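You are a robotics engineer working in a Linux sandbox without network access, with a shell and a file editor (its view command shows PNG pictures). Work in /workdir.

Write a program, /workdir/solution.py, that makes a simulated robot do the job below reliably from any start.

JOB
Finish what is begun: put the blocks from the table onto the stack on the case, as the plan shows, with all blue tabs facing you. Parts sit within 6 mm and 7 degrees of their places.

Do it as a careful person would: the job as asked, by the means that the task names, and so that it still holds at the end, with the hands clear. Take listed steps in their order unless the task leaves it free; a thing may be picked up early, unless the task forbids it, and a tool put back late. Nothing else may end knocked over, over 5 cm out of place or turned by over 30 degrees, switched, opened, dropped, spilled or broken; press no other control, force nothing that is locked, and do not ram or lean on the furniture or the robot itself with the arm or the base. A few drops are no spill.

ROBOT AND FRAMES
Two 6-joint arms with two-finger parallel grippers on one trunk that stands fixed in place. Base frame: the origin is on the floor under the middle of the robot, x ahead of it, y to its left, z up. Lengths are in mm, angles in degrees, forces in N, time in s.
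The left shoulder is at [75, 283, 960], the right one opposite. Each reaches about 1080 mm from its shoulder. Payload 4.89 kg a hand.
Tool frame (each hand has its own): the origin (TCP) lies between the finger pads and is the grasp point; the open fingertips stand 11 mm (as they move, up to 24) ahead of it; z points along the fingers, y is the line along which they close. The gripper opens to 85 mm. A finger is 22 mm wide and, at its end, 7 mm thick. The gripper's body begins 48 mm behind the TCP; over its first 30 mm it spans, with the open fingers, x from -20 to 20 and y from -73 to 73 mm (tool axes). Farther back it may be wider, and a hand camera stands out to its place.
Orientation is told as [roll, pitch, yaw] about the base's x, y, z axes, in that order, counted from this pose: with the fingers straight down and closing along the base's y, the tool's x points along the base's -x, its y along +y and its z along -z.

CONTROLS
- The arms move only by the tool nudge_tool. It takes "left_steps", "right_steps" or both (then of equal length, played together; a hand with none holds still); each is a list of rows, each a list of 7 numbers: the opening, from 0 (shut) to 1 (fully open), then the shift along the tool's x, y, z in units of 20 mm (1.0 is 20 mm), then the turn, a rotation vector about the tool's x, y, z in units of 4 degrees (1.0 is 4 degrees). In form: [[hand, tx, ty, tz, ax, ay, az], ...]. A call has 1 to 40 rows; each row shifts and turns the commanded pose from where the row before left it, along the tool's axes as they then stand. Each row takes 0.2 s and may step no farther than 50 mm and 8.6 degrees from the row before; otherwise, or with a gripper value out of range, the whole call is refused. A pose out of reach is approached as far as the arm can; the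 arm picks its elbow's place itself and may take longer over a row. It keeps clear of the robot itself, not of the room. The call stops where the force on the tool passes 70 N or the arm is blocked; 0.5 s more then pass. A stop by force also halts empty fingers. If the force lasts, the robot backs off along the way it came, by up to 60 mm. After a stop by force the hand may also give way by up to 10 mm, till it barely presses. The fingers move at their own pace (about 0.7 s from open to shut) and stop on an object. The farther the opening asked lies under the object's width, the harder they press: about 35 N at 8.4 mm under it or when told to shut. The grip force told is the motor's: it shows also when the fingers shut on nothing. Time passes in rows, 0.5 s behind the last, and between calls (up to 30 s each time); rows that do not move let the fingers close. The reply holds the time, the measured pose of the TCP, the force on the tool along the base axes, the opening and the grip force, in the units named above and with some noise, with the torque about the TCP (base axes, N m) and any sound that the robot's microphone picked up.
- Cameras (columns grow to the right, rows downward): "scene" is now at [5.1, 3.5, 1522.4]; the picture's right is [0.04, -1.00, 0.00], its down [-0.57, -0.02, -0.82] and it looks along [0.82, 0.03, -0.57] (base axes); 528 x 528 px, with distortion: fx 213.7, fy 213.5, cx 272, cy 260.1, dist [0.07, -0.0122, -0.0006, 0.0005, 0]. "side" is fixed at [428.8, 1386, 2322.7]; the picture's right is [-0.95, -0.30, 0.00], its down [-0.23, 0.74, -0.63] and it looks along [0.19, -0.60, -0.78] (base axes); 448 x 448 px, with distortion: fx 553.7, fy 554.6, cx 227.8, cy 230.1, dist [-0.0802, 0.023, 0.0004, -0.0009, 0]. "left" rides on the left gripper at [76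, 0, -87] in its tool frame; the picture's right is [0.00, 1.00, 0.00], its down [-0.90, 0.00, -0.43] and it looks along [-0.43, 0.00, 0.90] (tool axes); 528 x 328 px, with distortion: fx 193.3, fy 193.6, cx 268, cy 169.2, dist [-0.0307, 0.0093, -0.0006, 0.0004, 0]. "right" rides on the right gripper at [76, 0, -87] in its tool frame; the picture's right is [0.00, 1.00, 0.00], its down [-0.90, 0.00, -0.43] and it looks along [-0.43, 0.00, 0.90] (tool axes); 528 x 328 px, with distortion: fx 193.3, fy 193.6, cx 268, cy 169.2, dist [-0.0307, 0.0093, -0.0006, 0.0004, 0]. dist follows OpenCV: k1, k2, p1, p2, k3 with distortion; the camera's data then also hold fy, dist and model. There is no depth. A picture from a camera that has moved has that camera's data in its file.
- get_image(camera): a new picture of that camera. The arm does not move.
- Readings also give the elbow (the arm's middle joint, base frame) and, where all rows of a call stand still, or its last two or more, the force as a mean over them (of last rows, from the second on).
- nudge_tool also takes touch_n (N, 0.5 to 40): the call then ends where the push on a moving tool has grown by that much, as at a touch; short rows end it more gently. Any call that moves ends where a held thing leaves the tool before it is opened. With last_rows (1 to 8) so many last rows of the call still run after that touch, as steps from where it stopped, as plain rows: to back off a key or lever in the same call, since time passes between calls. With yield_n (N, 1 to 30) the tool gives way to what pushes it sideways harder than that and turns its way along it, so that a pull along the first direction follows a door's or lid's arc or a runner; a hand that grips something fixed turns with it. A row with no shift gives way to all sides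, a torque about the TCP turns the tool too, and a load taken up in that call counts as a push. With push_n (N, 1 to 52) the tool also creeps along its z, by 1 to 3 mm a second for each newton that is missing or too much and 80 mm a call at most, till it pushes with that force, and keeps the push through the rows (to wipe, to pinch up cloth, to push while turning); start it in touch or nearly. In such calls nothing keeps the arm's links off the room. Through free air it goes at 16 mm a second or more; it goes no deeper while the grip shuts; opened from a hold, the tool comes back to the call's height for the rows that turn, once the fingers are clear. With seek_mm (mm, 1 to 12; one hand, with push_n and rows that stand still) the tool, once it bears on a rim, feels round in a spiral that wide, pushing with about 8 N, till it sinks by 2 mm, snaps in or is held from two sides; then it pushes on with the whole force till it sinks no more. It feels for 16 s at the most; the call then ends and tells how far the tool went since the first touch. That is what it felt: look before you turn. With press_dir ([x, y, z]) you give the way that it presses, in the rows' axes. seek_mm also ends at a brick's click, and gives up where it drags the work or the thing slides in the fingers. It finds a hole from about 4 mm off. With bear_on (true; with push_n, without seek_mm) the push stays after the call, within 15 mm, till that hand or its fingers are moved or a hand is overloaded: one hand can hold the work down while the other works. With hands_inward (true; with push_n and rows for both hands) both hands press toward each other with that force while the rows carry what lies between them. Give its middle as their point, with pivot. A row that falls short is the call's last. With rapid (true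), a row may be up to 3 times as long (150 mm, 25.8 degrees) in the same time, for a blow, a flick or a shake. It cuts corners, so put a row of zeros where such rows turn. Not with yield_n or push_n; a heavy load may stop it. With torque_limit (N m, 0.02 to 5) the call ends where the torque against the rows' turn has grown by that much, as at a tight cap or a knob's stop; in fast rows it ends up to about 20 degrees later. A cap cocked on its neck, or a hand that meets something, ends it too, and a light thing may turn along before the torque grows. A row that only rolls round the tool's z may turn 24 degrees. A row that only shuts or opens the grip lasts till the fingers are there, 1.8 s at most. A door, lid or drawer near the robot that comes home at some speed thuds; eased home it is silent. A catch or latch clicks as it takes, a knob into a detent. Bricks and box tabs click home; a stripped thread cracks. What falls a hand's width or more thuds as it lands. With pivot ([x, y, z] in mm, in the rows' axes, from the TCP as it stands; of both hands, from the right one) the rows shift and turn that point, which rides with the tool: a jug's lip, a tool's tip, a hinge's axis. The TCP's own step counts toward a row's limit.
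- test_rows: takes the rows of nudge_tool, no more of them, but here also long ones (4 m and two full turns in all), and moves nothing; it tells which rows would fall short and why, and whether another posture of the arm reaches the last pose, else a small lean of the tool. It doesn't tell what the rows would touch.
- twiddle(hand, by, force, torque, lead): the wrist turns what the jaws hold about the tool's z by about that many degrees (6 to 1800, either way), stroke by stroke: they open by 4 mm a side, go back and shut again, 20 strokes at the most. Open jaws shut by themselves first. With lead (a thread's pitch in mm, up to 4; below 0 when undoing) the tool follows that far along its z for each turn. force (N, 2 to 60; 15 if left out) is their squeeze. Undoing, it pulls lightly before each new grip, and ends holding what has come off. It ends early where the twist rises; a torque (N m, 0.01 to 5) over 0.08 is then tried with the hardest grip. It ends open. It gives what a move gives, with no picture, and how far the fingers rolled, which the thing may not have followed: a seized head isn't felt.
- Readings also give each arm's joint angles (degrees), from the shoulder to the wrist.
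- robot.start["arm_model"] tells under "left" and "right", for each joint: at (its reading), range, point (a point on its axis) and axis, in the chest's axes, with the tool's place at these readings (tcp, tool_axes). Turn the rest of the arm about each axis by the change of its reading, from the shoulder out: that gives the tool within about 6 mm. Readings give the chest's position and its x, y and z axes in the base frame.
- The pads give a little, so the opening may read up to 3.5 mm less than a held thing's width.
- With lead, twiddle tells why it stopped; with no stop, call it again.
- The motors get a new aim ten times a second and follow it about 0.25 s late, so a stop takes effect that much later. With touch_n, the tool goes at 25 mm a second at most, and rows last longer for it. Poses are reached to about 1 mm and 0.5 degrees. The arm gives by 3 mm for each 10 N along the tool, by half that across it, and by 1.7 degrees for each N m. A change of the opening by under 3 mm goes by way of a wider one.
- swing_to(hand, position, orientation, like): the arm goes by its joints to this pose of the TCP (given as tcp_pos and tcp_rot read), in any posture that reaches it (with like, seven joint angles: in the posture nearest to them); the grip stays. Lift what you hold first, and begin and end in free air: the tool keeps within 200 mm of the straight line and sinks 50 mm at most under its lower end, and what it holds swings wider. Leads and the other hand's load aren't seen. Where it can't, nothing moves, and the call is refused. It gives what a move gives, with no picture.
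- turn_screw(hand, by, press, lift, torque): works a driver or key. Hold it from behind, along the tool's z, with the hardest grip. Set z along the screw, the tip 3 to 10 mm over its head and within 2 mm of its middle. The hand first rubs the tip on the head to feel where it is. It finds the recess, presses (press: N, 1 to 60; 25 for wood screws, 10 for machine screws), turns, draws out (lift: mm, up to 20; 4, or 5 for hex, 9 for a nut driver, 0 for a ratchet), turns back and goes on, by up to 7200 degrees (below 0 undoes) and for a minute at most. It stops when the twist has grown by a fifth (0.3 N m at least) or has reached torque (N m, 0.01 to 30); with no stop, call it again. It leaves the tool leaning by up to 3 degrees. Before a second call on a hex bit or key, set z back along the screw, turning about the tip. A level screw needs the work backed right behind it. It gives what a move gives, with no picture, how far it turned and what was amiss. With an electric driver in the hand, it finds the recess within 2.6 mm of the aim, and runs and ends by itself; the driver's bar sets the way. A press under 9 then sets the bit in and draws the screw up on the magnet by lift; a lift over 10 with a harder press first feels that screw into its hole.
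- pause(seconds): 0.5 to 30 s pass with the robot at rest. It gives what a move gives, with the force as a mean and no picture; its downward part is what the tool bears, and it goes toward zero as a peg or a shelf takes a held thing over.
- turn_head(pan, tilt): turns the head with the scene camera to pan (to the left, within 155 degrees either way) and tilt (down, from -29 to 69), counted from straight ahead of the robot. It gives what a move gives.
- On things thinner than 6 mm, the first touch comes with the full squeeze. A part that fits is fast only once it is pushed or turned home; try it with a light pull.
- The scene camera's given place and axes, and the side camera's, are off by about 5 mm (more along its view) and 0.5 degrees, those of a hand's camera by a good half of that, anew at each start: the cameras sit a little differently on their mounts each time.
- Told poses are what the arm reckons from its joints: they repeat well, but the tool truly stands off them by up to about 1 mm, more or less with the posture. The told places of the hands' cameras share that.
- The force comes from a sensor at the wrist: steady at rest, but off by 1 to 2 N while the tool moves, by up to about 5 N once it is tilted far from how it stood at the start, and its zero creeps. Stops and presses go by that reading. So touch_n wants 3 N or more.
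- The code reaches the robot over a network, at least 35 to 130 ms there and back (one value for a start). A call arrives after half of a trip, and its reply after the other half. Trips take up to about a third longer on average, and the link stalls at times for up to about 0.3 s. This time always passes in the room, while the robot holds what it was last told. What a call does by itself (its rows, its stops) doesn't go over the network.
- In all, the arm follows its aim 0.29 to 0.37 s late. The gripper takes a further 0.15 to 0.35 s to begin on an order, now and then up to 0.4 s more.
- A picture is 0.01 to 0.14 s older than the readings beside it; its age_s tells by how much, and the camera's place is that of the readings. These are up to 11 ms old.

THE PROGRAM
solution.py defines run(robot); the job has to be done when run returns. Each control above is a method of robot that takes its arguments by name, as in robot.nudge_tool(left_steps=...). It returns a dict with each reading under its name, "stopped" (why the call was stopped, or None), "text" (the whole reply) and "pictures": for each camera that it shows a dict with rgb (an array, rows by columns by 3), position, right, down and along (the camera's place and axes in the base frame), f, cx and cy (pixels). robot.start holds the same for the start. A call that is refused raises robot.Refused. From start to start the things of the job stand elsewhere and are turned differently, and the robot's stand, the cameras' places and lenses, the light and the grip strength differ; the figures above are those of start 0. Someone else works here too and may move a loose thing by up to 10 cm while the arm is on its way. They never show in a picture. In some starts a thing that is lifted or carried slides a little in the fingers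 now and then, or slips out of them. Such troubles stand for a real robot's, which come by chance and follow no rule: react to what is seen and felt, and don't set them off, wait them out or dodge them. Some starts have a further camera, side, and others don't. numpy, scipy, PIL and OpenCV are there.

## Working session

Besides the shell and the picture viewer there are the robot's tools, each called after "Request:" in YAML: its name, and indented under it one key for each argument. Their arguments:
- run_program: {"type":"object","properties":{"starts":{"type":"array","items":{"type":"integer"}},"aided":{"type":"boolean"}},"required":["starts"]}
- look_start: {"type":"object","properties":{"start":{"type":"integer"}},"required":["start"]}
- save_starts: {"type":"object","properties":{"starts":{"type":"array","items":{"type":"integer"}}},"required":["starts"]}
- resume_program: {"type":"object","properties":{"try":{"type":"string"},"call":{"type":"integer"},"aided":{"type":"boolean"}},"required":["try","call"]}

Start 0 reads:
t: 0.0
left_tcp_pos: [535.5, 338.0, 1040.1]
left_tcp_rot: [0.0, 0.1, -0.1]
left_contact_force: [0.0, 0.0, 0.0]
left_torque: [0.0, 0.0, 0.0]
left_opening: 85.1
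left_gripper_force: 0.1
left_joint angles: [-6.4, -2.0, 0.0, 107.1, 105.1, 90.0, -6.4]
left_elbow: [46.0, 410.9, 1385.0]
right_tcp_pos: [548.6, -115.4, 1038.9]
right_tcp_rot: [0.0, 0.0, -0.1]
right_contact_force: [0.0, 0.0, 0.0]
right_torque: [0.0, 0.0, 0.0]
right_opening: 85.1
right_gripper_force: 0.2
right_joint angles: [18.5, 10.8, 0.0, 93.4, 104.3, 90.0, 18.5]
right_elbow: [132.9, -387.9, 1377.1]
chest position: [-0.0, 0.1, 960.2]
chest axes: [[1.0, -0.0004, 0.0], [0.0004, 1.0, 0.0], [0.0, 0.0, 1.0]]
head pan, tilt: [2.2, 34.6]
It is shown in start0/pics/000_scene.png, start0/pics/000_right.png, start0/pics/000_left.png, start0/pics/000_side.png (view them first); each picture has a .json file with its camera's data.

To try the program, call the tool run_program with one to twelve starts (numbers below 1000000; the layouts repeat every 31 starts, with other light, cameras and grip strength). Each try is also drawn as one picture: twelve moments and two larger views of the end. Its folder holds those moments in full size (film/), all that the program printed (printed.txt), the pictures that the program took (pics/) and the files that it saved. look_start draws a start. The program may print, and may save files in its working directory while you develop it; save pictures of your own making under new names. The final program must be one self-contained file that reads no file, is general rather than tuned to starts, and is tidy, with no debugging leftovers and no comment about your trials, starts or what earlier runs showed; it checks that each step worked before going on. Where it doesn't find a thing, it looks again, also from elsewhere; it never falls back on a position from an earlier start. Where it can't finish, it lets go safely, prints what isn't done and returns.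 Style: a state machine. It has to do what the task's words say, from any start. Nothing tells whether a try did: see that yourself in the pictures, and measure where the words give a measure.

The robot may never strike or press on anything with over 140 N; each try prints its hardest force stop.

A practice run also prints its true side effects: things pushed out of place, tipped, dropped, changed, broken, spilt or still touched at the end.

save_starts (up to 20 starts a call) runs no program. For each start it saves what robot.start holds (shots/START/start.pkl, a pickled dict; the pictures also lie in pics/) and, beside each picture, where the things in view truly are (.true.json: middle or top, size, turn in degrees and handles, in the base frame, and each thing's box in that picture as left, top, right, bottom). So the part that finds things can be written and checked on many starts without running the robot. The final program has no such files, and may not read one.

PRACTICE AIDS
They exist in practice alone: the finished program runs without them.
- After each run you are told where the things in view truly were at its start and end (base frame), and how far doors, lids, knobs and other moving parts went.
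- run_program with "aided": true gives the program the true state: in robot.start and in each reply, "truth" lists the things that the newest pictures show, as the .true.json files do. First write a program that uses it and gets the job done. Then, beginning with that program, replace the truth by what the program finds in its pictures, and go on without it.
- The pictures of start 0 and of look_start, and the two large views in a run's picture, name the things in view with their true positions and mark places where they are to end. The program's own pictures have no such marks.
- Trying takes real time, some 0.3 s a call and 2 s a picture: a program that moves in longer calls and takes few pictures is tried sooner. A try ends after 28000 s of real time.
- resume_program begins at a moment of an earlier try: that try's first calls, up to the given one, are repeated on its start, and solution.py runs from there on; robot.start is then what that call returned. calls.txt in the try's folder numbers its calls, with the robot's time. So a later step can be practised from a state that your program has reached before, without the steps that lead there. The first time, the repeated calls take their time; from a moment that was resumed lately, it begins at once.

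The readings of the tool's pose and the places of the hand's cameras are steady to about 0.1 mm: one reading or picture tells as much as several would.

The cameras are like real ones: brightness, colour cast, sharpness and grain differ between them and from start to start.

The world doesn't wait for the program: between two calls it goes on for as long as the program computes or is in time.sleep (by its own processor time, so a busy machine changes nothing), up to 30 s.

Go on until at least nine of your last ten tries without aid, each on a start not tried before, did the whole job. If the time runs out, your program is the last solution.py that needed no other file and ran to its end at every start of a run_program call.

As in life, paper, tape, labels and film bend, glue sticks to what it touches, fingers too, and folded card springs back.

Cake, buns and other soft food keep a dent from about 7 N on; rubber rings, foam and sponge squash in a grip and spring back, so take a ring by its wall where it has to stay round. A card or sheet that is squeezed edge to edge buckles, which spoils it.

```bash
cd /workdir; ls -laR . | head -50; cat start0/pics/*.json; nproc; python3 -V; python3 -c "import cv2, numpy, scipy; print(cv2.__version__, numpy.__version__, scipy.__version__)"
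```

```text
.:
total 16
drwxr-xr-x  4 agent agent 4096 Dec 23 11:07 .
drwxr-xr-x 22 root  root  4096 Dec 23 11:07 ..
drwxr-xr-x  2 agent agent 4096 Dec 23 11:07 pics
drwxr-xr-x  3 agent agent 4096 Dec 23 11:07 start0

./pics:
total 8
drwxr-xr-x 2 agent agent 4096 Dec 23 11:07 .
drwxr-xr-x 4 agent agent 4096 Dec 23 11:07 ..

./start0:
total 12
drwxr-xr-x 3 agent agent 4096 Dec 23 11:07 .
drwxr-xr-x 4 agent agent 4096 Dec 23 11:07 ..
drwxr-xr-x 2 agent agent 4096 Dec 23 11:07 pics

./start0/pics:
total 1268
drwxr-xr-x 2 agent agent   4096 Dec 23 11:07 .
drwxr-xr-x 3 agent agent   4096 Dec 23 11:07 ..
-rw-r--r-- 1 agent agent    271 Jan  1  1970 000_left.json
-rw-r--r-- 1 agent agent 252008 Jan  1  1970 000_left.png
-rw-r--r-- 1 agent agent    274 Jan  1  1970 000_right.json
-rw-r--r-- 1 agent agent 254615 Jan  1  1970 000_right.png
-rw-r--r-- 1 agent agent    269 Jan  1  1970 000_scene.json
-rw-r--r-- 1 agent agent 452601 Jan  1  1970 000_scene.png
-rw-r--r-- 1 agent agent    276 Jan  1  1970 000_side.json
-rw-r--r-- 1 agent agent 305035 Jan  1  1970 000_side.png
{"position": [459.4, 337.6, 1127.2], "right": [-0.0001, 1.0, 0.0012], "down": [0.9033, -0.0004, 0.429], "along": [0.429, 0.0011, -0.9033], "f": 193.3, "cx": 268.0, "cy": 169.2, "fy": 193.6, "dist": [-0.0307, 0.0093, -0.0006, 0.0004, 0], "model": "radial", "age_s": 0.021}{"position": [473.4, -115.0, 1125.6], "right": [-0.0002, 1.0, 0.0018], "down": [0.9027, -0.0006, 0.4302], "along": [0.4302, 0.0017, -0.9027], "f": 193.3, "cx": 268.0, "cy": 169.2, "fy": 193.6, "dist": [-0.0307, 0.0093, -0.0006, 0.0004, 0], "model": "radial", "age_s": 0.048}{"position": [5.1, 3.5, 1522.4], "right": [0.0381, -0.9993, 0.0], "down": [-0.5678, -0.0217, -0.8229], "along": [0.8223, 0.0314, -0.5682], "f": 213.7, "cx": 272.0, "cy": 260.1,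 "fy": 213.5, "dist": [0.07, -0.0122, -0.0006, 0.0005, 0], "model": "radial", "age_s": 0.033}{"position": [428.8, 1386.0, 2322.7], "right": [-0.9535, -0.3012, 0.0], "down": [-0.2343, 0.7415, -0.6287], "along": [0.1894, -0.5995, -0.7776], "f": 553.7, "cx": 227.8, "cy": 230.1, "fy": 554.6, "dist": [-0.0802, 0.023, 0.0004, -0.0009, 0], "model": "radial", "age_s": 0.037}2
Python 3.13.15
4.12.0 2.3.5 1.16.1
```

View /workdir/start0/pics/000_scene.png

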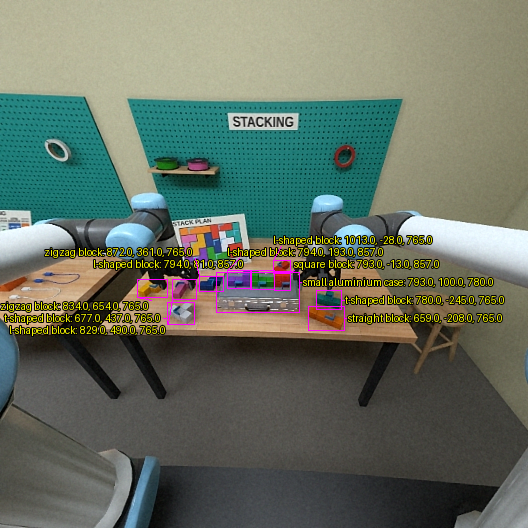

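View /workdir/start0/pics/000_right.png

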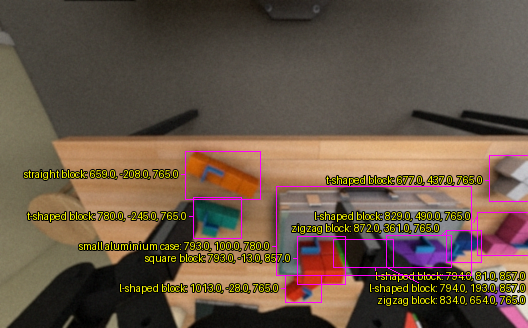

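View /workdir/start0/pics/000_left.png

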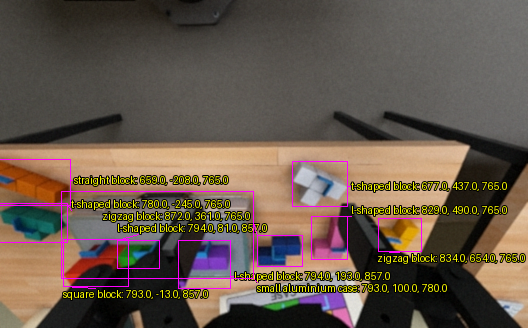

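View /workdir/start0/pics/000_side.png

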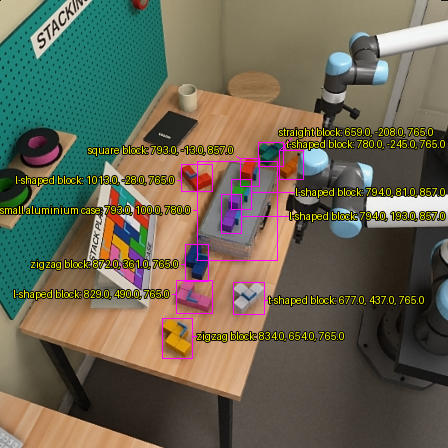

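Request:
save_starts:
  starts: [0,1,2,3,4,5,6,7,8,9,10,11,12,13,14,15,16,17,18,19]

```text
shots/0: start.pkl, pics/000_scene.true.json, pics/000_right.true.json, pics/000_left.true.json, pics/000_side.true.json
shots/1: start.pkl, pics/000_scene.true.json, pics/000_right.true.json, pics/000_left.true.json
shots/2: start.pkl, pics/000_scene.true.json, pics/000_right.true.json, pics/000_left.true.json
shots/3: start.pkl, pics/000_scene.true.json, pics/000_right.true.json, pics/000_left.true.json, pics/000_side.true.json
shots/4: start.pkl, pics/000_scene.true.json, pics/000_right.true.json, pics/000_left.true.json, pics/000_side.true.json
shots/5: start.pkl, pics/000_scene.true.json, pics/000_right.true.json, pics/000_left.true.json
shots/6: start.pkl, pics/000_scene.true.json, pics/000_right.true.json, pics/000_left.true.json
shots/7: start.pkl, pics/000_scene.true.json, pics/000_right.true.json, pics/000_left.true.json
shots/8: start.pkl, pics/000_scene.true.json, pics/000_right.true.json, pics/000_left.true.json
shots/9: start.pkl, pics/000_scene.true.json, pics/000_right.true.json, pics/000_left.true.json
shots/10: start.pkl, pics/000_scene.true.json, pics/000_right.true.json, pics/000_left.true.json, pics/000_side.true.json
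shots/11: start.pkl, pics/000_scene.true.json, pics/000_right.true.json, pics/000_left.true.json
shots/12: start.pkl, pics/000_scene.true.json, pics/000_right.true.json, pics/000_left.true.json
shots/13: start.pkl, pics/000_scene.true.json, pics/000_right.true.json, pics/000_left.true.json
shots/14: start.pkl, pics/000_scene.true.json, pics/000_right.true.json, pics/000_left.true.json, pics/000_side.true.json
shots/15: start.pkl, pics/000_scene.true.json, pics/000_right.true.json, pics/000_left.true.json
shots/16: start.pkl, pics/000_scene.true.json, pics/000_right.true.json, pics/000_left.true.json, pics/000_side.true.json
shots/17: start.pkl, pics/000_scene.true.json, pics/000_right.true.json, pics/000_left.true.json, pics/000_side.true.json
shots/18: start.pkl, pics/000_scene.true.json, pics/000_right.true.json, pics/000_left.true.json, pics/000_side.true.json
shots/19: start.pkl, pics/000_scene.true.json, pics/000_right.true.json, pics/000_left.true.json
```

Request:
look_start:
  start: 1

```text
t: 0.0
left_tcp_pos: [526.6, 302.3, 1020.1]
left_tcp_rot: [0.1, 0.1, 0.1]
left_contact_force: [0.0, 0.0, 0.0]
left_torque: [0.0, 0.0, 0.0]
left_opening: 85.3
left_gripper_force: 0.1
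left_joint angles: [-2.0, -1.3, 0.0, 109.5, 108.1, 90.2, -1.9]
left_elbow: [50.1, 413.0, 1384.9]
right_tcp_pos: [606.2, -152.2, 1042.0]
right_tcp_rot: [0.0, 0.1, 0.0]
right_contact_force: [0.0, 0.0, 0.0]
right_torque: [0.0, 0.0, 0.0]
right_opening: 85.3
right_gripper_force: 0.1
right_joint angles: [13.4, 15.2, 0.0, 87.5, 102.6, 90.0, 13.4]
right_elbow: [167.0, -387.0, 1370.1]
chest position: [-0.1, 0.0, 959.9]
chest axes: [[1.0, -0.0004, 0.0], [0.0004, 1.0, 0.0], [0.0, 0.0, 1.0]]
head pan, tilt: [2.1, 40.2]
pictures: runs/002_start1/pics/000_scene.png, runs/002_start1/pics/000_right.png, runs/002_start1/pics/000_left.png
```

```bash
cd /workdir; cat shots/0/pics/000_scene.true.json; echo; python3 -c "
import pickle
s=pickle.load(open('shots/0/start.pkl','rb'))
for k,v in s.items():
    if k=='pictures':
        for c,p in v.items(): print(c,{a:(b if a!='rgb' else b.shape) for a,b in p.items()})
    else: print(k,repr(v))
"
```

```text
{"time_s": 0.0, "things": [{"name": "square block", "centre": [793.0, -13.0, 857.0], "size": [74.0, 74.0, 50.0], "yaw": -90.0, "tilt": 90, "foot_top_z": [820.0, 894.0], "box": [274, 271, 290, 290]}, {"name": "l-shaped block", "centre": [794.0, 81.0, 857.0], "size": [112.0, 74.0, 50.0], "yaw": -90.0, "tilt": 90, "foot_top_z": [820.0, 894.0], "box": [250, 270, 274, 289]}, {"name": "l-shaped block", "centre": [794.0, 193.0, 857.0], "size": [112.0, 74.0, 50.0], "yaw": -90.0, "tilt": 90, "foot_top_z": [820.0, 894.0], "box": [227, 270, 251, 288]}, {"name": "zigzag block", "centre": [834.0, 654.0, 765.0], "size": [74.0, 112.0, 50.0], "yaw": 75.0, "tilt": 0, "foot_top_z": [740.0, 790.0], "box": [137, 279, 167, 297]}, {"name": "zigzag block", "centre": [872.0, 361.0, 765.0], "size": [74.0, 112.0, 50.0], "yaw": -180.0, "tilt": 0, "foot_top_z": [740.0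, 790.0], "box": [199, 276, 223, 291]}, {"name": "t-shaped block", "centre": [677.0, 437.0, 765.0], "size": [74.0, 112.0, 50.0], "yaw": -26.0, "tilt": 0, "foot_top_z": [740.0, 790.0], "box": [167, 302, 194, 324]}, {"name": "l-shaped block", "centre": [829.0, 490.0, 765.0], "size": [74.0, 112.0, 50.0], "yaw": -92.0, "tilt": 0, "foot_top_z": [740.0, 790.0], "box": [172, 279, 196, 299]}, {"name": "t-shaped block", "centre": [780.0, -245.0, 765.0], "size": [74.0, 112.0, 50.0], "yaw": 161.0, "tilt": 0, "foot_top_z": [740.0, 790.0], "box": [316, 290, 341, 309]}, {"name": "l-shaped block", "centre": [1013.0, -28.0, 765.0], "size": [112.0, 74.0, 50.0], "yaw": -40.0, "tilt": 0, "foot_top_z": [740.0, 790.0], "box": [273, 260, 290, 273]}, {"name": "straight block", "centre": [659.0, -208.0, 765.0], "size": [149.0, 37.0, 50.0], "yaw": 63.0, "tilt": 0, "foot_top_z": [740.0, 790.0], "box": [308, 306, 344, 330]}, {"name": "small aluminium case", "centre": [793.0, 100.0, 780.0], "size": [380.0, 204.0, 80.0], "yaw": -90.0, "tilt": 0, "foot_top_z": [740.0, 820.0], "box": [216, 272, 299, 312]}]}
stopped None
text 't: 0.0\nleft_tcp_pos: [535.5, 338.0, 1040.1]\nleft_tcp_rot: [0.0, 0.1, -0.1]\nleft_contact_force: [0.0, 0.0, 0.0]\nleft_torque: [0.0, 0.0, 0.0]\nleft_opening: 85.1\nleft_gripper_force: 0.1\nleft_joint angles: [-6.4, -2.0, 0.0, 107.1, 105.1, 90.0, -6.4]\nleft_elbow: [46.0, 410.9, 1385.0]\nright_tcp_pos: [548.6, -115.4, 1038.9]\nright_tcp_rot: [0.0, 0.0, -0.1]\nright_contact_force: [0.0, 0.0, 0.0]\nright_torque: [0.0, 0.0, 0.0]\nright_opening: 85.1\nright_gripper_force: 0.2\nright_joint angles: [18.5, 10.8, 0.0, 93.4, 104.3, 90.0, 18.5]\nright_elbow: [132.9, -387.9, 1377.1]\nchest position: [-0.0, 0.1, 960.2]\nchest axes: [[1.0, -0.0004, 0.0], [0.0004, 1.0, 0.0], [0.0, 0.0, 1.0]]\nhead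 pan, tilt: [2.2, 34.6]'
t 0.0
left_tcp_pos [535.5, 338.0, 1040.1]
left_tcp_rot [0.0, 0.1, -0.1]
left_contact_force [0.0, 0.0, 0.0]
left_torque [0.0, 0.0, 0.0]
left_opening 85.1
left_gripper_force 0.1
left_joint angles [-6.4, -2.0, 0.0, 107.1, 105.1, 90.0, -6.4]
left_elbow [46.0, 410.9, 1385.0]
right_tcp_pos [548.6, -115.4, 1038.9]
right_tcp_rot [0.0, 0.0, -0.1]
right_contact_force [0.0, 0.0, 0.0]
right_torque [0.0, 0.0, 0.0]
right_opening 85.1
right_gripper_force 0.2
right_joint angles [18.5, 10.8, 0.0, 93.4, 104.3, 90.0, 18.5]
right_elbow [132.9, -387.9, 1377.1]
chest position [-0.0, 0.1, 960.2]
chest axes [[1.0, -0.0004, 0.0], [0.0004, 1.0, 0.0], [0.0, 0.0, 1.0]]
head pan, tilt [2.2, 34.6]
scene {'position': array([   5.1,    3.5, 1522.4]), 'right': array([ 0.0381, -0.9993,  0.    ]), 'down': array([-0.5678, -0.0217, -0.8229]), 'along': array([ 0.8223,  0.0314, -0.5682]), 'f': 213.7, 'cx': 272.0, 'cy': 260.1, 'fy': 213.5, 'dist': array([ 0.07  , -0.0122, -0.0006,  0.0005,  0.    ]), 'model': 'radial', 'age_s': 0.033, 'rgb': (528, 528, 3)}
right {'position': array([ 473.4, -115. , 1125.6]), 'right': array([-2.0e-04,  1.0e+00,  1.8e-03]), 'down': array([ 9.027e-01, -6.000e-04,  4.302e-01]), 'along': array([ 0.4302,  0.0017, -0.9027]), 'f': 193.3, 'cx': 268.0, 'cy': 169.2, 'fy': 193.6, 'dist': array([-0.0307,  0.0093, -0.0006,  0.0004,  0.    ]), 'model': 'radial', 'age_s': 0.048, 'rgb': (328, 528, 3)}
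left {'position': array([ 459.4,  337.6, 1127.2]), 'right': array([-1.0e-04,  1.0e+00,  1.2e-03]), 'down': array([ 9.033e-01, -4.000e-04,  4.290e-01]), 'along': array([ 0.429 ,  0.0011, -0.9033]), 'f': 193.3, 'cx': 268.0, 'cy': 169.2, 'fy': 193.6, 'dist': array([-0.0307,  0.0093, -0.0006,  0.0004,  0.    ]), 'model': 'radial', 'age_s': 0.021, 'rgb': (328, 528, 3)}
side {'position': array([ 428.8, 1386. , 2322.7]), 'right': array([-0.9535, -0.3012,  0.    ]), 'down': array([-0.2343,  0.7415, -0.6287]), 'along': array([ 0.1894, -0.5995, -0.7776]), 'f': 553.7, 'cx': 227.8, 'cy': 230.1, 'fy': 554.6, 'dist': array([-0.0802,  0.023 ,  0.0004, -0.0009,  0.    ]), 'model': 'radial', 'age_s': 0.037, 'rgb': (448, 448, 3)}
arm_model {'left': {'at': [-6.36, -1.98, 0.0, 107.14, 105.1, 90.02, -6.42], 'range': [[-170.0, 170.0], [-95.0, 112.0], [0.0, 0.0], [2.0, 164.0], [-66.0, 273.0], [-170.0, 170.0], [-175.0, 175.0]], 'point': [[60.0, 420.0, 0.0], [75.3, 282.8, 0.0], [75.3, 282.8, 0.0], [46.2, 411.4, 424.7], [422.2, 453.3, 322.2], [436.3, 327.1, 322.2], [535.5, 338.2, 222.1]], 'axis': [[0.0, 0.0, -1.0], [-0.1107, 0.9939, 0.0], [0.0, 0.0, 0.0], [-0.1107, 0.9939, 0.0], [0.1107, -0.9939, 0.0], [0.9939, 0.1107, -0.0011], [0.0012, -0.0002, 1.0]], 'slides': [False, False, False, False, False, False, False], 'tcp': [535.4, 338.2, 80.0], 'tool_axes': [[-1.0, 0.0011, 0.0012], [0.0011, 1.0, 0.0002], [-0.0012, 0.0002, -1.0]]}, 'right': {'at': [18.49, 10.85, 0.0, 93.42, 104.32, 89.96, 18.55], 'range': [[-170.0, 170.0], [-95.0, 112.0], [0.0, 0.0], [2.0, 164.0], [-66.0, 273.0], [-170.0, 170.0], [-175.0, 175.0]], 'point': [[60.0, -420.0, 0.0], [16.2, -289.1, 0.0], [16.2, -289.1, 0.0], [133.6, -388.0, 417.4], [493.9, -267.5, 320.8], [453.7, -147.1, 320.8], [548.5, -115.3, 220.9]], 'axis': [[0.0, 0.0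, 1.0], [-0.3171, 0.9484, 0.0], [0.0, 0.0, 0.0], [-0.3171, 0.9484, 0.0], [0.3171, -0.9484, 0.0], [-0.9484, -0.3171, -0.0008], [0.0006, 0.0009, -1.0]], 'slides': [False, False, False, False, False, False, False], 'tcp': [548.6, -115.1, 78.8], 'tool_axes': [[-1.0, 0.001, -0.0006], [0.001, 1.0, 0.0009], [0.0006, 0.0009, -1.0]]}}
```

View /workdir/runs/002_start1/pics/000_scene.png

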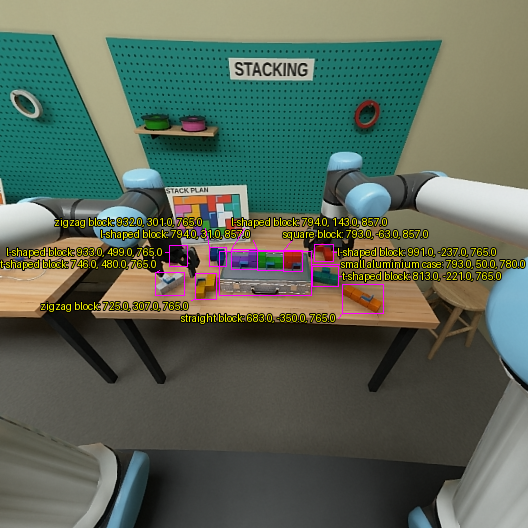

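```bash
cd /workdir; mkdir -p dev view; cat > dev/v1.py <<'E'
import pickle, cv2, numpy as np, json
ims=[]
for i in range(12):
    s=pickle.load(open(f'shots/{i}/start.pkl','rb'))
    p=s['pictures']['scene']
    X=np.array([850,100,800.])-p['position']
    u=p['cx']+p['f']*X@p['right']/(X@p['along']); v=p['cy']+p['f']*X@p['down']/(X@p['along'])
    u=int(u);v=int(v)
    im=p['rgb'][v-75:v+65,u-140:u+140]
    ims.append(cv2.resize(im,None,fx=2.2,fy=2.2,interpolation=cv2.INTER_CUBIC))
g=np.vstack([np.hstack(ims[r*3:r*3+3]) for r in range(4)])
cv2.imwrite('view/a.png',g[...,::-1])
for i in range(20):
    th={}
    for c in ['scene','left','right','side']:
        try: t=json.load(open(f'shots/{i}/pics/000_{c}.true.json'))
        except: continue
        for x in t['things']: th[(x['name'],tuple(x['centre']))]=x
    print(i)
    for x in th.values(): print('   ',x['name'][:8],[int(a) for a in x['centre']],[int(a) for a in x['size']],x['yaw'],x['tilt'],end=';')
    print()
E
python3 dev/v1.py
```

```text
0
    square b [793, -13, 857] [74, 74, 50] -90.0 90;    l-shaped [794, 81, 857] [112, 74, 50] -90.0 90;    l-shaped [794, 193, 857] [112, 74, 50] -90.0 90;    zigzag b [834, 654, 765] [74, 112, 50] 75.0 0;    zigzag b [872, 361, 765] [74, 112, 50] -180.0 0;    t-shaped [677, 437, 765] [74, 112, 50] -26.0 0;    l-shaped [829, 490, 765] [74, 112, 50] -92.0 0;    t-shaped [780, -245, 765] [74, 112, 50] 161.0 0;    l-shaped [1013, -28, 765] [112, 74, 50] -40.0 0;    straight [659, -208, 765] [149, 37, 50] 63.0 0;    small al [793, 100, 780] [380, 204, 80] -90.0 0;
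1
    square b [793, -63, 857] [74, 74, 50] -90.0 90;    l-shaped [794, 31, 857] [112, 74, 50] -90.0 90;    l-shaped [794, 143, 857] [112, 74, 50] -90.0 90;    zigzag b [725, 307, 765] [74, 112, 50] -83.0 0;    zigzag b [932, 301, 765] [74, 112, 50] -81.0 0;    t-shaped [746, 480, 765] [74, 112, 50] 54.0 0;    l-shaped [933, 499, 765] [74, 112, 50] -77.0 0;    t-shaped [813, -221, 765] [74, 112, 50] 167.0 0;    l-shaped [991, -237, 765] [112, 74, 50] -178.0 0;    straight [683, -350, 765] [149, 37, 50] 50.0 0;    small al [793, 50, 780] [380, 204, 80] -90.0 0;
2
    square b [793, -313, 857] [74, 74, 50] -90.0 90;    l-shaped [793, -219, 857] [112, 74, 50] -90.0 90;    l-shaped [793, -107, 857] [112, 74, 50] -90.0 90;    zigzag b [885, 113, 765] [74, 112, 50] 64.0 0;    zigzag b [753, 318, 765] [74, 112, 50] 27.0 0;    t-shaped [740, 163, 765] [74, 112, 50] -168.0 0;    l-shaped [919, 280, 765] [74, 112, 50] 117.0 0;    t-shaped [849, -549, 765] [74, 112, 50] -120.0 0;    l-shaped [1037, -366, 765] [112, 74, 50] 75.0 0;    straight [669, -538, 765] [149, 37, 50] 87.0 0;    small al [793, -200, 780] [380, 204, 80] -90.0 0;
3
    square b [793, -113, 857] [74, 74, 50] -90.0 90;    l-shaped [793, -19, 857] [112, 74, 50] -90.0 90;    l-shaped [794, 93, 857] [112, 74, 50] -90.0 90;    zigzag b [775, 289, 765] [74, 112, 50] 90.0 0;    zigzag b [1007, -49, 765] [74, 112, 50] -50.0 0;    t-shaped [918, 285, 765] [74, 112, 50] -9.0 0;    l-shaped [821, 505, 765] [74, 112, 50] -151.0 0;    t-shaped [808, -328, 765] [74, 112, 50] -96.0 0;    l-shaped [713, -469, 765] [112, 74, 50] 26.0 0;    straight [647, -302, 765] [149, 37, 50] -75.0 0;    small al [793, 0, 780] [380, 204, 80] -90.0 0;
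4
    square b [793, -213, 857] [74, 74, 50] -90.0 90;    l-shaped [793, -119, 857] [112, 74, 50] -90.0 90;    l-shaped [793, -7, 857] [112, 74, 50] -90.0 90;    zigzag b [702, 172, 765] [74, 112, 50] -165.0 0;    zigzag b [854, 190, 765] [74, 112, 50] -48.0 0;    t-shaped [669, 336, 765] [74, 112, 50] 172.0 0;    l-shaped [914, 410, 765] [74, 112, 50] 165.0 0;    t-shaped [959, -372, 765] [74, 112, 50] 178.0 0;    l-shaped [770, -465, 765] [112, 74, 50] 52.0 0;    straight [642, -239, 765] [149, 37, 50] 81.0 0;    small al [793, -100, 780] [380, 204, 80] -90.0 0;
5
    square b [793, -113, 857] [74, 74, 50] -90.0 90;    l-shaped [793, -19, 857] [112, 74, 50] -90.0 90;    l-shaped [794, 93, 857] [112, 74, 50] -90.0 90;    zigzag b [702, 316, 765] [74, 112, 50] 86.0 0;    zigzag b [899, 281, 765] [74, 112, 50] -114.0 0;    t-shaped [747, 444, 765] [74, 112, 50] -76.0 0;    l-shaped [884, 414, 765] [74, 112, 50] -175.0 0;    t-shaped [800, -278, 765] [74, 112, 50] 125.0 0;    l-shaped [940, -437, 765] [112, 74, 50] -4.0 0;    straight [668, -309, 765] [149, 37, 50] -79.0 0;    small al [793, 0, 780] [380, 204, 80] -90.0 0;
6
    square b [793, -63, 857] [74, 74, 50] -90.0 90;    l-shaped [794, 31, 857] [112, 74, 50] -90.0 90;    l-shaped [794, 143, 857] [112, 74, 50] -90.0 90;    zigzag b [690, 313, 765] [74, 112, 50] -66.0 0;    zigzag b [893, 315, 765] [74, 112, 50] -110.0 0;    t-shaped [740, 455, 765] [74, 112, 50] -11.0 0;    l-shaped [882, 463, 765] [74, 112, 50] -124.0 0;    t-shaped [799, -263, 765] [74, 112, 50] -140.0 0;    l-shaped [1035, -224, 765] [112, 74, 50] 78.0 0;    straight [648, -360, 765] [149, 37, 50] 83.0 0;    small al [793, 50, 780] [380, 204, 80] -90.0 0;
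7
    square b [793, -213, 857] [74, 74, 50] -90.0 90;    l-shaped [793, -119, 857] [112, 74, 50] -90.0 90;    l-shaped [793, -7, 857] [112, 74, 50] -90.0 90;    zigzag b [702, 169, 765] [74, 112, 50] -137.0 0;    zigzag b [911, 181, 765] [74, 112, 50] 170.0 0;    t-shaped [752, 295, 765] [74, 112, 50] 98.0 0;    l-shaped [903, 340, 765] [74, 112, 50] -68.0 0;    t-shaped [762, -373, 765] [74, 112, 50] -36.0 0;    l-shaped [1032, -398, 765] [112, 74, 50] -71.0 0;    straight [785, -534, 765] [149, 37, 50] 174.0 0;
8
    square b [843, -163, 857] [74, 74, 50] -90.0 90;    l-shaped [843, -69, 857] [112, 74, 50] -90.0 90;    l-shaped [844, 43, 857] [112, 74, 50] -90.0 90;    zigzag b [780, 214, 765] [74, 112, 50] -107.0 0;    zigzag b [927, 220, 765] [74, 112, 50] -80.0 0;    t-shaped [817, 459, 765] [74, 112, 50] 71.0 0;    l-shaped [936, 347, 765] [74, 112, 50] -91.0 0;    t-shaped [871, -477, 765] [74, 112, 50] 116.0 0;    l-shaped [1070, -263, 765] [112, 74, 50] 10.0 0;    straight [716, -328, 765] [149, 37, 50] -54.0 0;    small al [843, -50, 780] [380, 204, 80] -90.0 0;
9
    square b [793, -113, 857] [74, 74, 50] -90.0 90;    l-shaped [793, -19, 857] [112, 74, 50] -90.0 90;    l-shaped [794, 93, 857] [112, 74, 50] -90.0 90;    zigzag b [678, 283, 765] [74, 112, 50] -92.0 0;    zigzag b [853, 267, 765] [74, 112, 50] -66.0 0;    t-shaped [737, 408, 765] [74, 112, 50] 50.0 0;    l-shaped [920, 382, 765] [74, 112, 50] 92.0 0;    t-shaped [727, -378, 765] [74, 112, 50] 11.0 0;    l-shaped [949, -430, 765] [112, 74, 50] -46.0 0;    straight [817, -259, 765] [149, 37, 50] 8.0 0;    small al [793, 0, 780] [380, 204, 80] -90.0 0;
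10
    square b [843, -113, 857] [74, 74, 50] -90.0 90;    l-shaped [843, -19, 857] [112, 74, 50] -90.0 90;    l-shaped [844, 93, 857] [112, 74, 50] -90.0 90;    zigzag b [950, 503, 765] [74, 112, 50] -178.0 0;    zigzag b [927, 271, 765] [74, 112, 50] 81.0 0;    t-shaped [740, 310, 765] [74, 112, 50] -68.0 0;    l-shaped [739, 492, 765] [74, 112, 50] 51.0 0;    t-shaped [940, -366, 765] [74, 112, 50] -15.0 0;    l-shaped [1032, -202, 765] [112, 74, 50] -158.0 0;    straight [803, -336, 765] [149, 37, 50] 51.0 0;
11
    square b [793, -113, 857] [74, 74, 50] -90.0 90;    l-shaped [793, -19, 857] [112, 74, 50] -90.0 90;    l-shaped [794, 93, 857] [112, 74, 50] -90.0 90;    zigzag b [705, 357, 765] [74, 112, 50] 72.0 0;    zigzag b [854, 283, 765] [74, 112, 50] -81.0 0;    t-shaped [689, 517, 765] [74, 112, 50] 72.0 0;    l-shaped [847, 489, 765] [74, 112, 50] 167.0 0;    t-shaped [981, -179, 765] [74, 112, 50] -129.0 0;    l-shaped [829, -443, 765] [112, 74, 50] 28.0 0;    straight [670, -360, 765] [149, 37, 50] -69.0 0;    small al [793, 0, 780] [380, 204, 80] -90.0 0;
12
    square b [793, -213, 857] [74, 74, 50] -90.0 90;    l-shaped [793, -119, 857] [112, 74, 50] -90.0 90;    l-shaped [793, -7, 857] [112, 74, 50] -90.0 90;    zigzag b [699, 159, 765] [74, 112, 50] -77.0 0;    zigzag b [863, 174, 765] [74, 112, 50] -61.0 0;    t-shaped [699, 289, 765] [74, 112, 50] -90.0 0;    l-shaped [863, 397, 765] [74, 112, 50] -77.0 0;    t-shaped [761, -379, 765] [74, 112, 50] 99.0 0;    l-shaped [887, -560, 765] [112, 74, 50] -20.0 0;    straight [690, -564, 765] [149, 37, 50] -153.0 0;    small al [793, -100, 780] [380, 204, 80] -90.0 0;
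13
    square b [793, -63, 857] [74, 74, 50] -90.0 90;    l-shaped [794, 31, 857] [112, 74, 50] -90.0 90;    l-shaped [794, 143, 857] [112, 74, 50] -90.0 90;    zigzag b [704, 358, 765] [74, 112, 50] -28.0 0;    zigzag b [891, 410, 765] [74, 112, 50] 140.0 0;    t-shaped [659, 513, 765] [74, 112, 50] 163.0 0;    l-shaped [873, 574, 765] [74, 112, 50] -156.0 0;    t-shaped [774, -310, 765] [74, 112, 50] 180.0 0;    l-shaped [944, -310, 765] [112, 74, 50] -42.0 0;    straight [668, -281, 765] [149, 37, 50] -58.0 0;    small al [793, 50, 780] [380, 204, 80] -90.0 0;
14
    square b [793, -63, 857] [74, 74, 50] -90.0 90;    l-shaped [793, 31, 857] [112, 74, 50] -90.0 90;    l-shaped [793, 144, 857] [112, 74, 50] -90.0 90;    zigzag b [890, 553, 765] [74, 112, 50] 106.0 0;    zigzag b [932, 320, 765] [74, 112, 50] 2.0 0;    t-shaped [740, 575, 765] [74, 112, 50] -49.0 0;    l-shaped [819, 439, 765] [74, 112, 50] -98.0 0;    t-shaped [771, -290, 765] [74, 112, 50] -14.0 0;    l-shaped [1003, -272, 765] [112, 74, 50] -49.0 0;    straight [663, -282, 765] [149, 37, 50] -92.0 0;    small al [793, 50, 780] [380, 204, 80] -90.0 0;
15
    square b [793, -63, 857] [74, 74, 50] -90.0 90;    l-shaped [794, 31, 857] [112, 74, 50] -90.0 90;    l-shaped [794, 143, 857] [112, 74, 50] -90.0 90;    zigzag b [695, 309, 765] [74, 112, 50] -110.0 0;    zigzag b [937, 342, 765] [74, 112, 50] -25.0 0;    t-shaped [746, 515, 765] [74, 112, 50] -30.0 0;    l-shaped [894, 518, 765] [74, 112, 50] 99.0 0;    t-shaped [811, -268, 765] [74, 112, 50] -160.0 0;    l-shaped [989, -13, 765] [112, 74, 50] 27.0 0;    straight [634, -51, 765] [149, 37, 50] -71.0 0;
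16
    square b [843, -163, 857] [74, 74, 50] -90.0 90;    l-shaped [843, -69, 857] [112, 74, 50] -90.0 90;    l-shaped [844, 43, 857] [112, 74, 50] -90.0 90;    zigzag b [732, 224, 765] [74, 112, 50] 23.0 0;    zigzag b [870, 254, 765] [74, 112, 50] -91.0 0;    t-shaped [776, 429, 765] [74, 112, 50] 162.0 0;    l-shaped [929, 449, 765] [74, 112, 50] 127.0 0;    t-shaped [1071, -186, 765] [74, 112, 50] -103.0 0;    l-shaped [903, -400, 765] [112, 74, 50] 94.0 0;    straight [782, -417, 765] [149, 37, 50] -61.0 0;    small al [843, -50, 780] [380, 204, 80] -90.0 0;
17
    square b [793, -163, 857] [74, 74, 50] -90.0 90;    l-shaped [793, -69, 857] [112, 74, 50] -90.0 90;    l-shaped [793, 44, 857] [112, 74, 50] -90.0 90;    zigzag b [712, 196, 765] [74, 112, 50] -91.0 0;    zigzag b [879, 237, 765] [74, 112, 50] -25.0 0;    t-shaped [729, 380, 765] [74, 112, 50] 4.0 0;    l-shaped [871, 410, 765] [74, 112, 50] 111.0 0;    t-shaped [955, -330, 765] [74, 112, 50] 13.0 0;    l-shaped [788, -399, 765] [112, 74, 50] -19.0 0;    straight [639, -301, 765] [149, 37, 50] -77.0 0;    small al [793, -50, 780] [380, 204, 80] -90.0 0;
18
    square b [793, -113, 857] [74, 74, 50] -90.0 90;    l-shaped [793, -19, 857] [112, 74, 50] -90.0 90;    l-shaped [794, 93, 857] [112, 74, 50] -90.0 90;    zigzag b [638, 116, 765] [74, 112, 50] -178.0 0;    zigzag b [898, 277, 765] [74, 112, 50] -62.0 0;    t-shaped [715, 307, 765] [74, 112, 50] 58.0 0;    l-shaped [928, 471, 765] [74, 112, 50] -76.0 0;    t-shaped [742, -407, 765] [74, 112, 50] 12.0 0;    l-shaped [908, -432, 765] [112, 74, 50] -82.0 0;    straight [632, -250, 765] [149, 37, 50] 77.0 0;    small al [793, 0, 780] [380, 204, 80] -90.0 0;
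19
    square b [843, -163, 857] [74, 74, 50] -90.0 90;    l-shaped [843, -69, 857] [112, 74, 50] -90.0 90;    l-shaped [844, 43, 857] [112, 74, 50] -90.0 90;    zigzag b [763, 264, 765] [74, 112, 50] 0.0 0;    zigzag b [952, 242, 765] [74, 112, 50] 141.0 0;    t-shaped [795, 405, 765] [74, 112, 50] 96.0 0;    l-shaped [978, 396, 765] [74, 112, 50] -20.0 0;    t-shaped [805, -353, 765] [74, 112, 50] -29.0 0;    l-shaped [1029, -398, 765] [112, 74, 50] -105.0 0;    straight [682, -374, 765] [149, 37, 50] 90.0 0;    small al [843, -50, 780] [380, 204, 80] -90.0 0;
```

View /workdir/view/a.png

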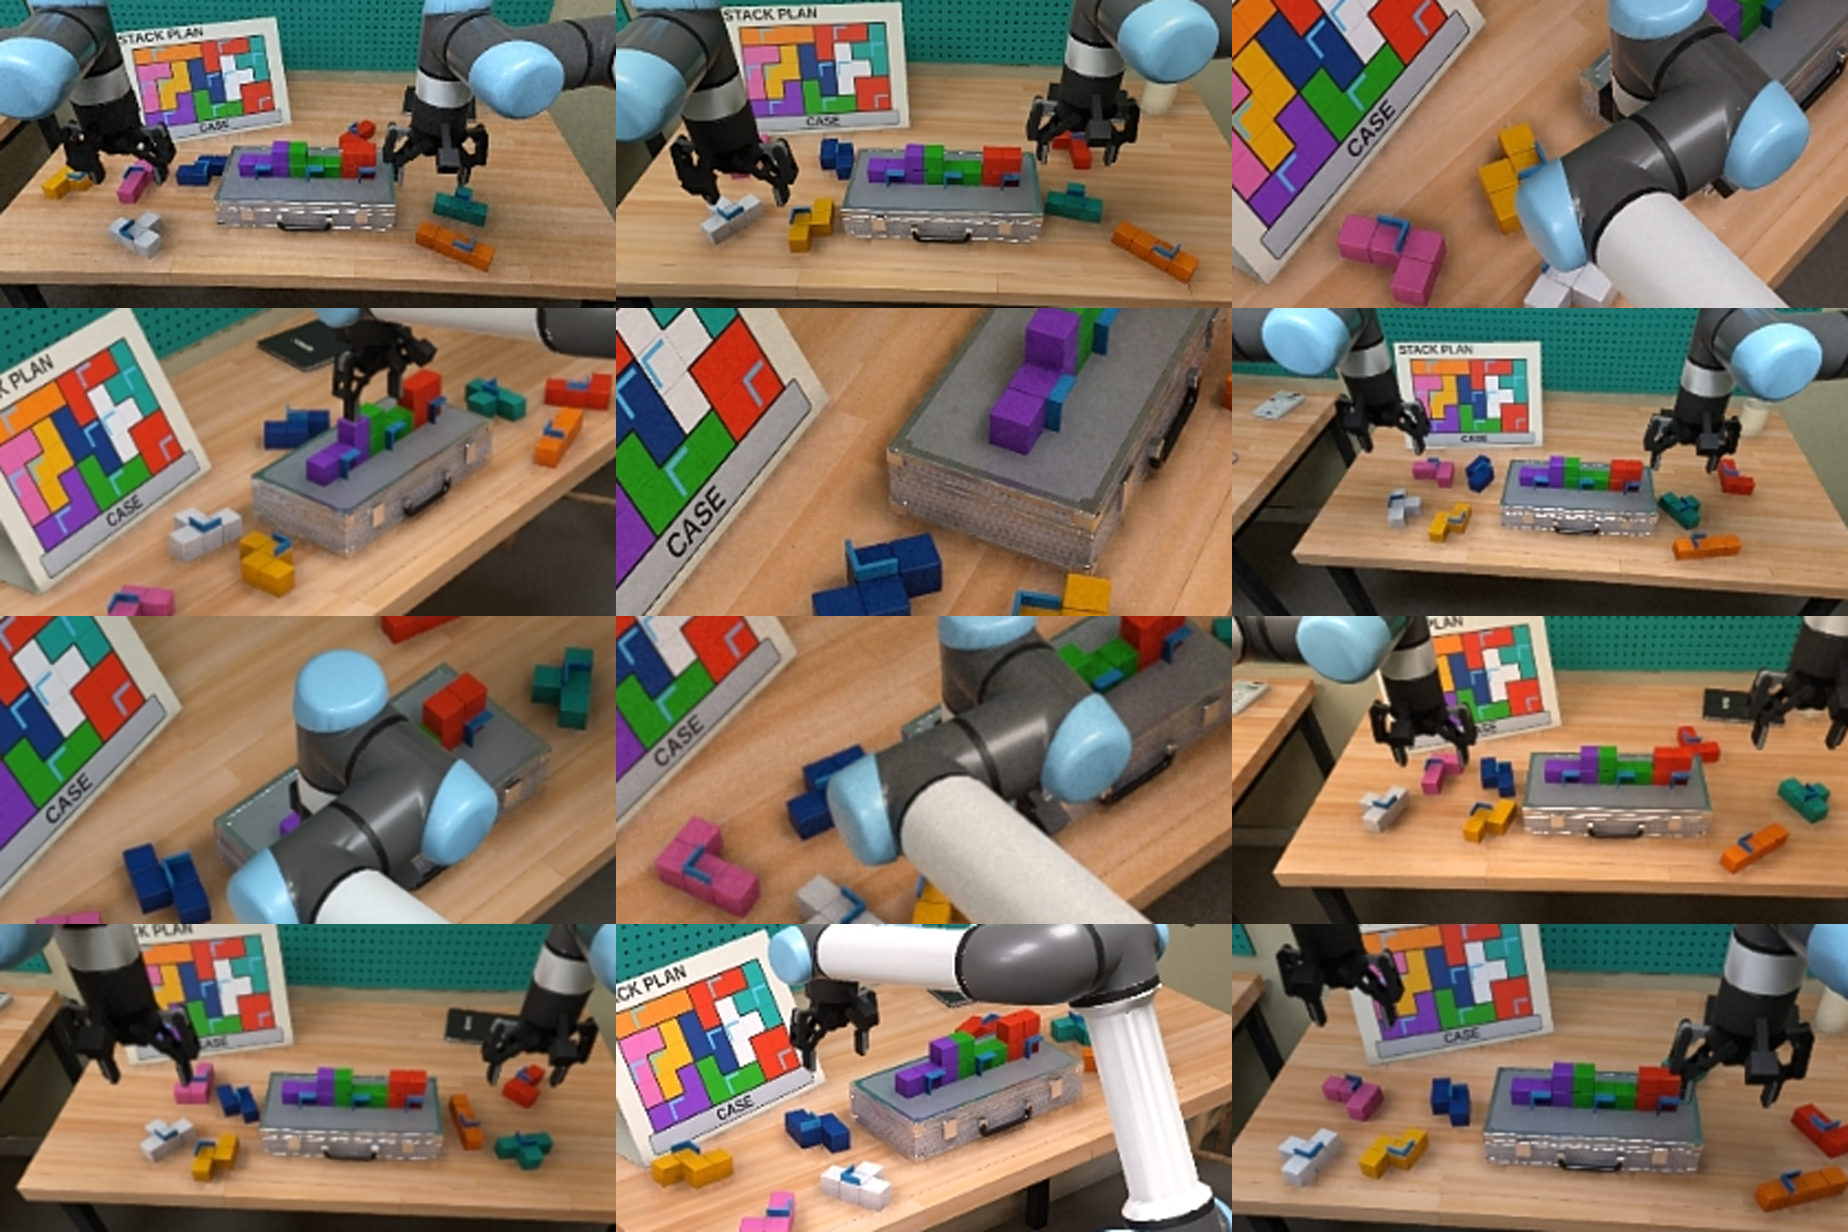

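Request:
save_starts:
  starts: [20,21,22,23,24,25,26,27,28,29,30,31,32,33,34,35,36,37,38,39]

```text
shots/20: start.pkl, pics/000_scene.true.json, pics/000_right.true.json, pics/000_left.true.json, pics/000_side.true.json
shots/21: start.pkl, pics/000_scene.true.json, pics/000_right.true.json, pics/000_left.true.json, pics/000_side.true.json
shots/22: start.pkl, pics/000_scene.true.json, pics/000_right.true.json, pics/000_left.true.json
shots/23: start.pkl, pics/000_scene.true.json, pics/000_right.true.json, pics/000_left.true.json
shots/24: start.pkl, pics/000_scene.true.json, pics/000_right.true.json, pics/000_left.true.json, pics/000_side.true.json
shots/25: start.pkl, pics/000_scene.true.json, pics/000_right.true.json, pics/000_left.true.json, pics/000_side.true.json
shots/26: start.pkl, pics/000_scene.true.json, pics/000_right.true.json, pics/000_left.true.json, pics/000_side.true.json
shots/27: start.pkl, pics/000_scene.true.json, pics/000_right.true.json, pics/000_left.true.json, pics/000_side.true.json
shots/28: start.pkl, pics/000_scene.true.json, pics/000_right.true.json, pics/000_left.true.json
shots/29: start.pkl, pics/000_scene.true.json, pics/000_right.true.json, pics/000_left.true.json, pics/000_side.true.json
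shots/30: start.pkl, pics/000_scene.true.json, pics/000_right.true.json, pics/000_left.true.json
shots/31: start.pkl, pics/000_scene.true.json, pics/000_right.true.json, pics/000_left.true.json, pics/000_side.true.json
shots/32: start.pkl, pics/000_scene.true.json, pics/000_right.true.json, pics/000_left.true.json, pics/000_side.true.json
shots/33: start.pkl, pics/000_scene.true.json, pics/000_right.true.json, pics/000_left.true.json, pics/000_side.true.json
shots/34: start.pkl, pics/000_scene.true.json, pics/000_right.true.json, pics/000_left.true.json
shots/35: start.pkl, pics/000_scene.true.json, pics/000_right.true.json, pics/000_left.true.json, pics/000_side.true.json
shots/36: start.pkl, pics/000_scene.true.json, pics/000_right.true.json, pics/000_left.true.json, pics/000_side.true.json
shots/37: start.pkl, pics/000_scene.true.json, pics/000_right.true.json, pics/000_left.true.json
shots/38: start.pkl, pics/000_scene.true.json, pics/000_right.true.json, pics/000_left.true.json
shots/39: start.pkl, pics/000_scene.true.json, pics/000_right.true.json, pics/000_left.true.json, pics/000_side.true.json
```

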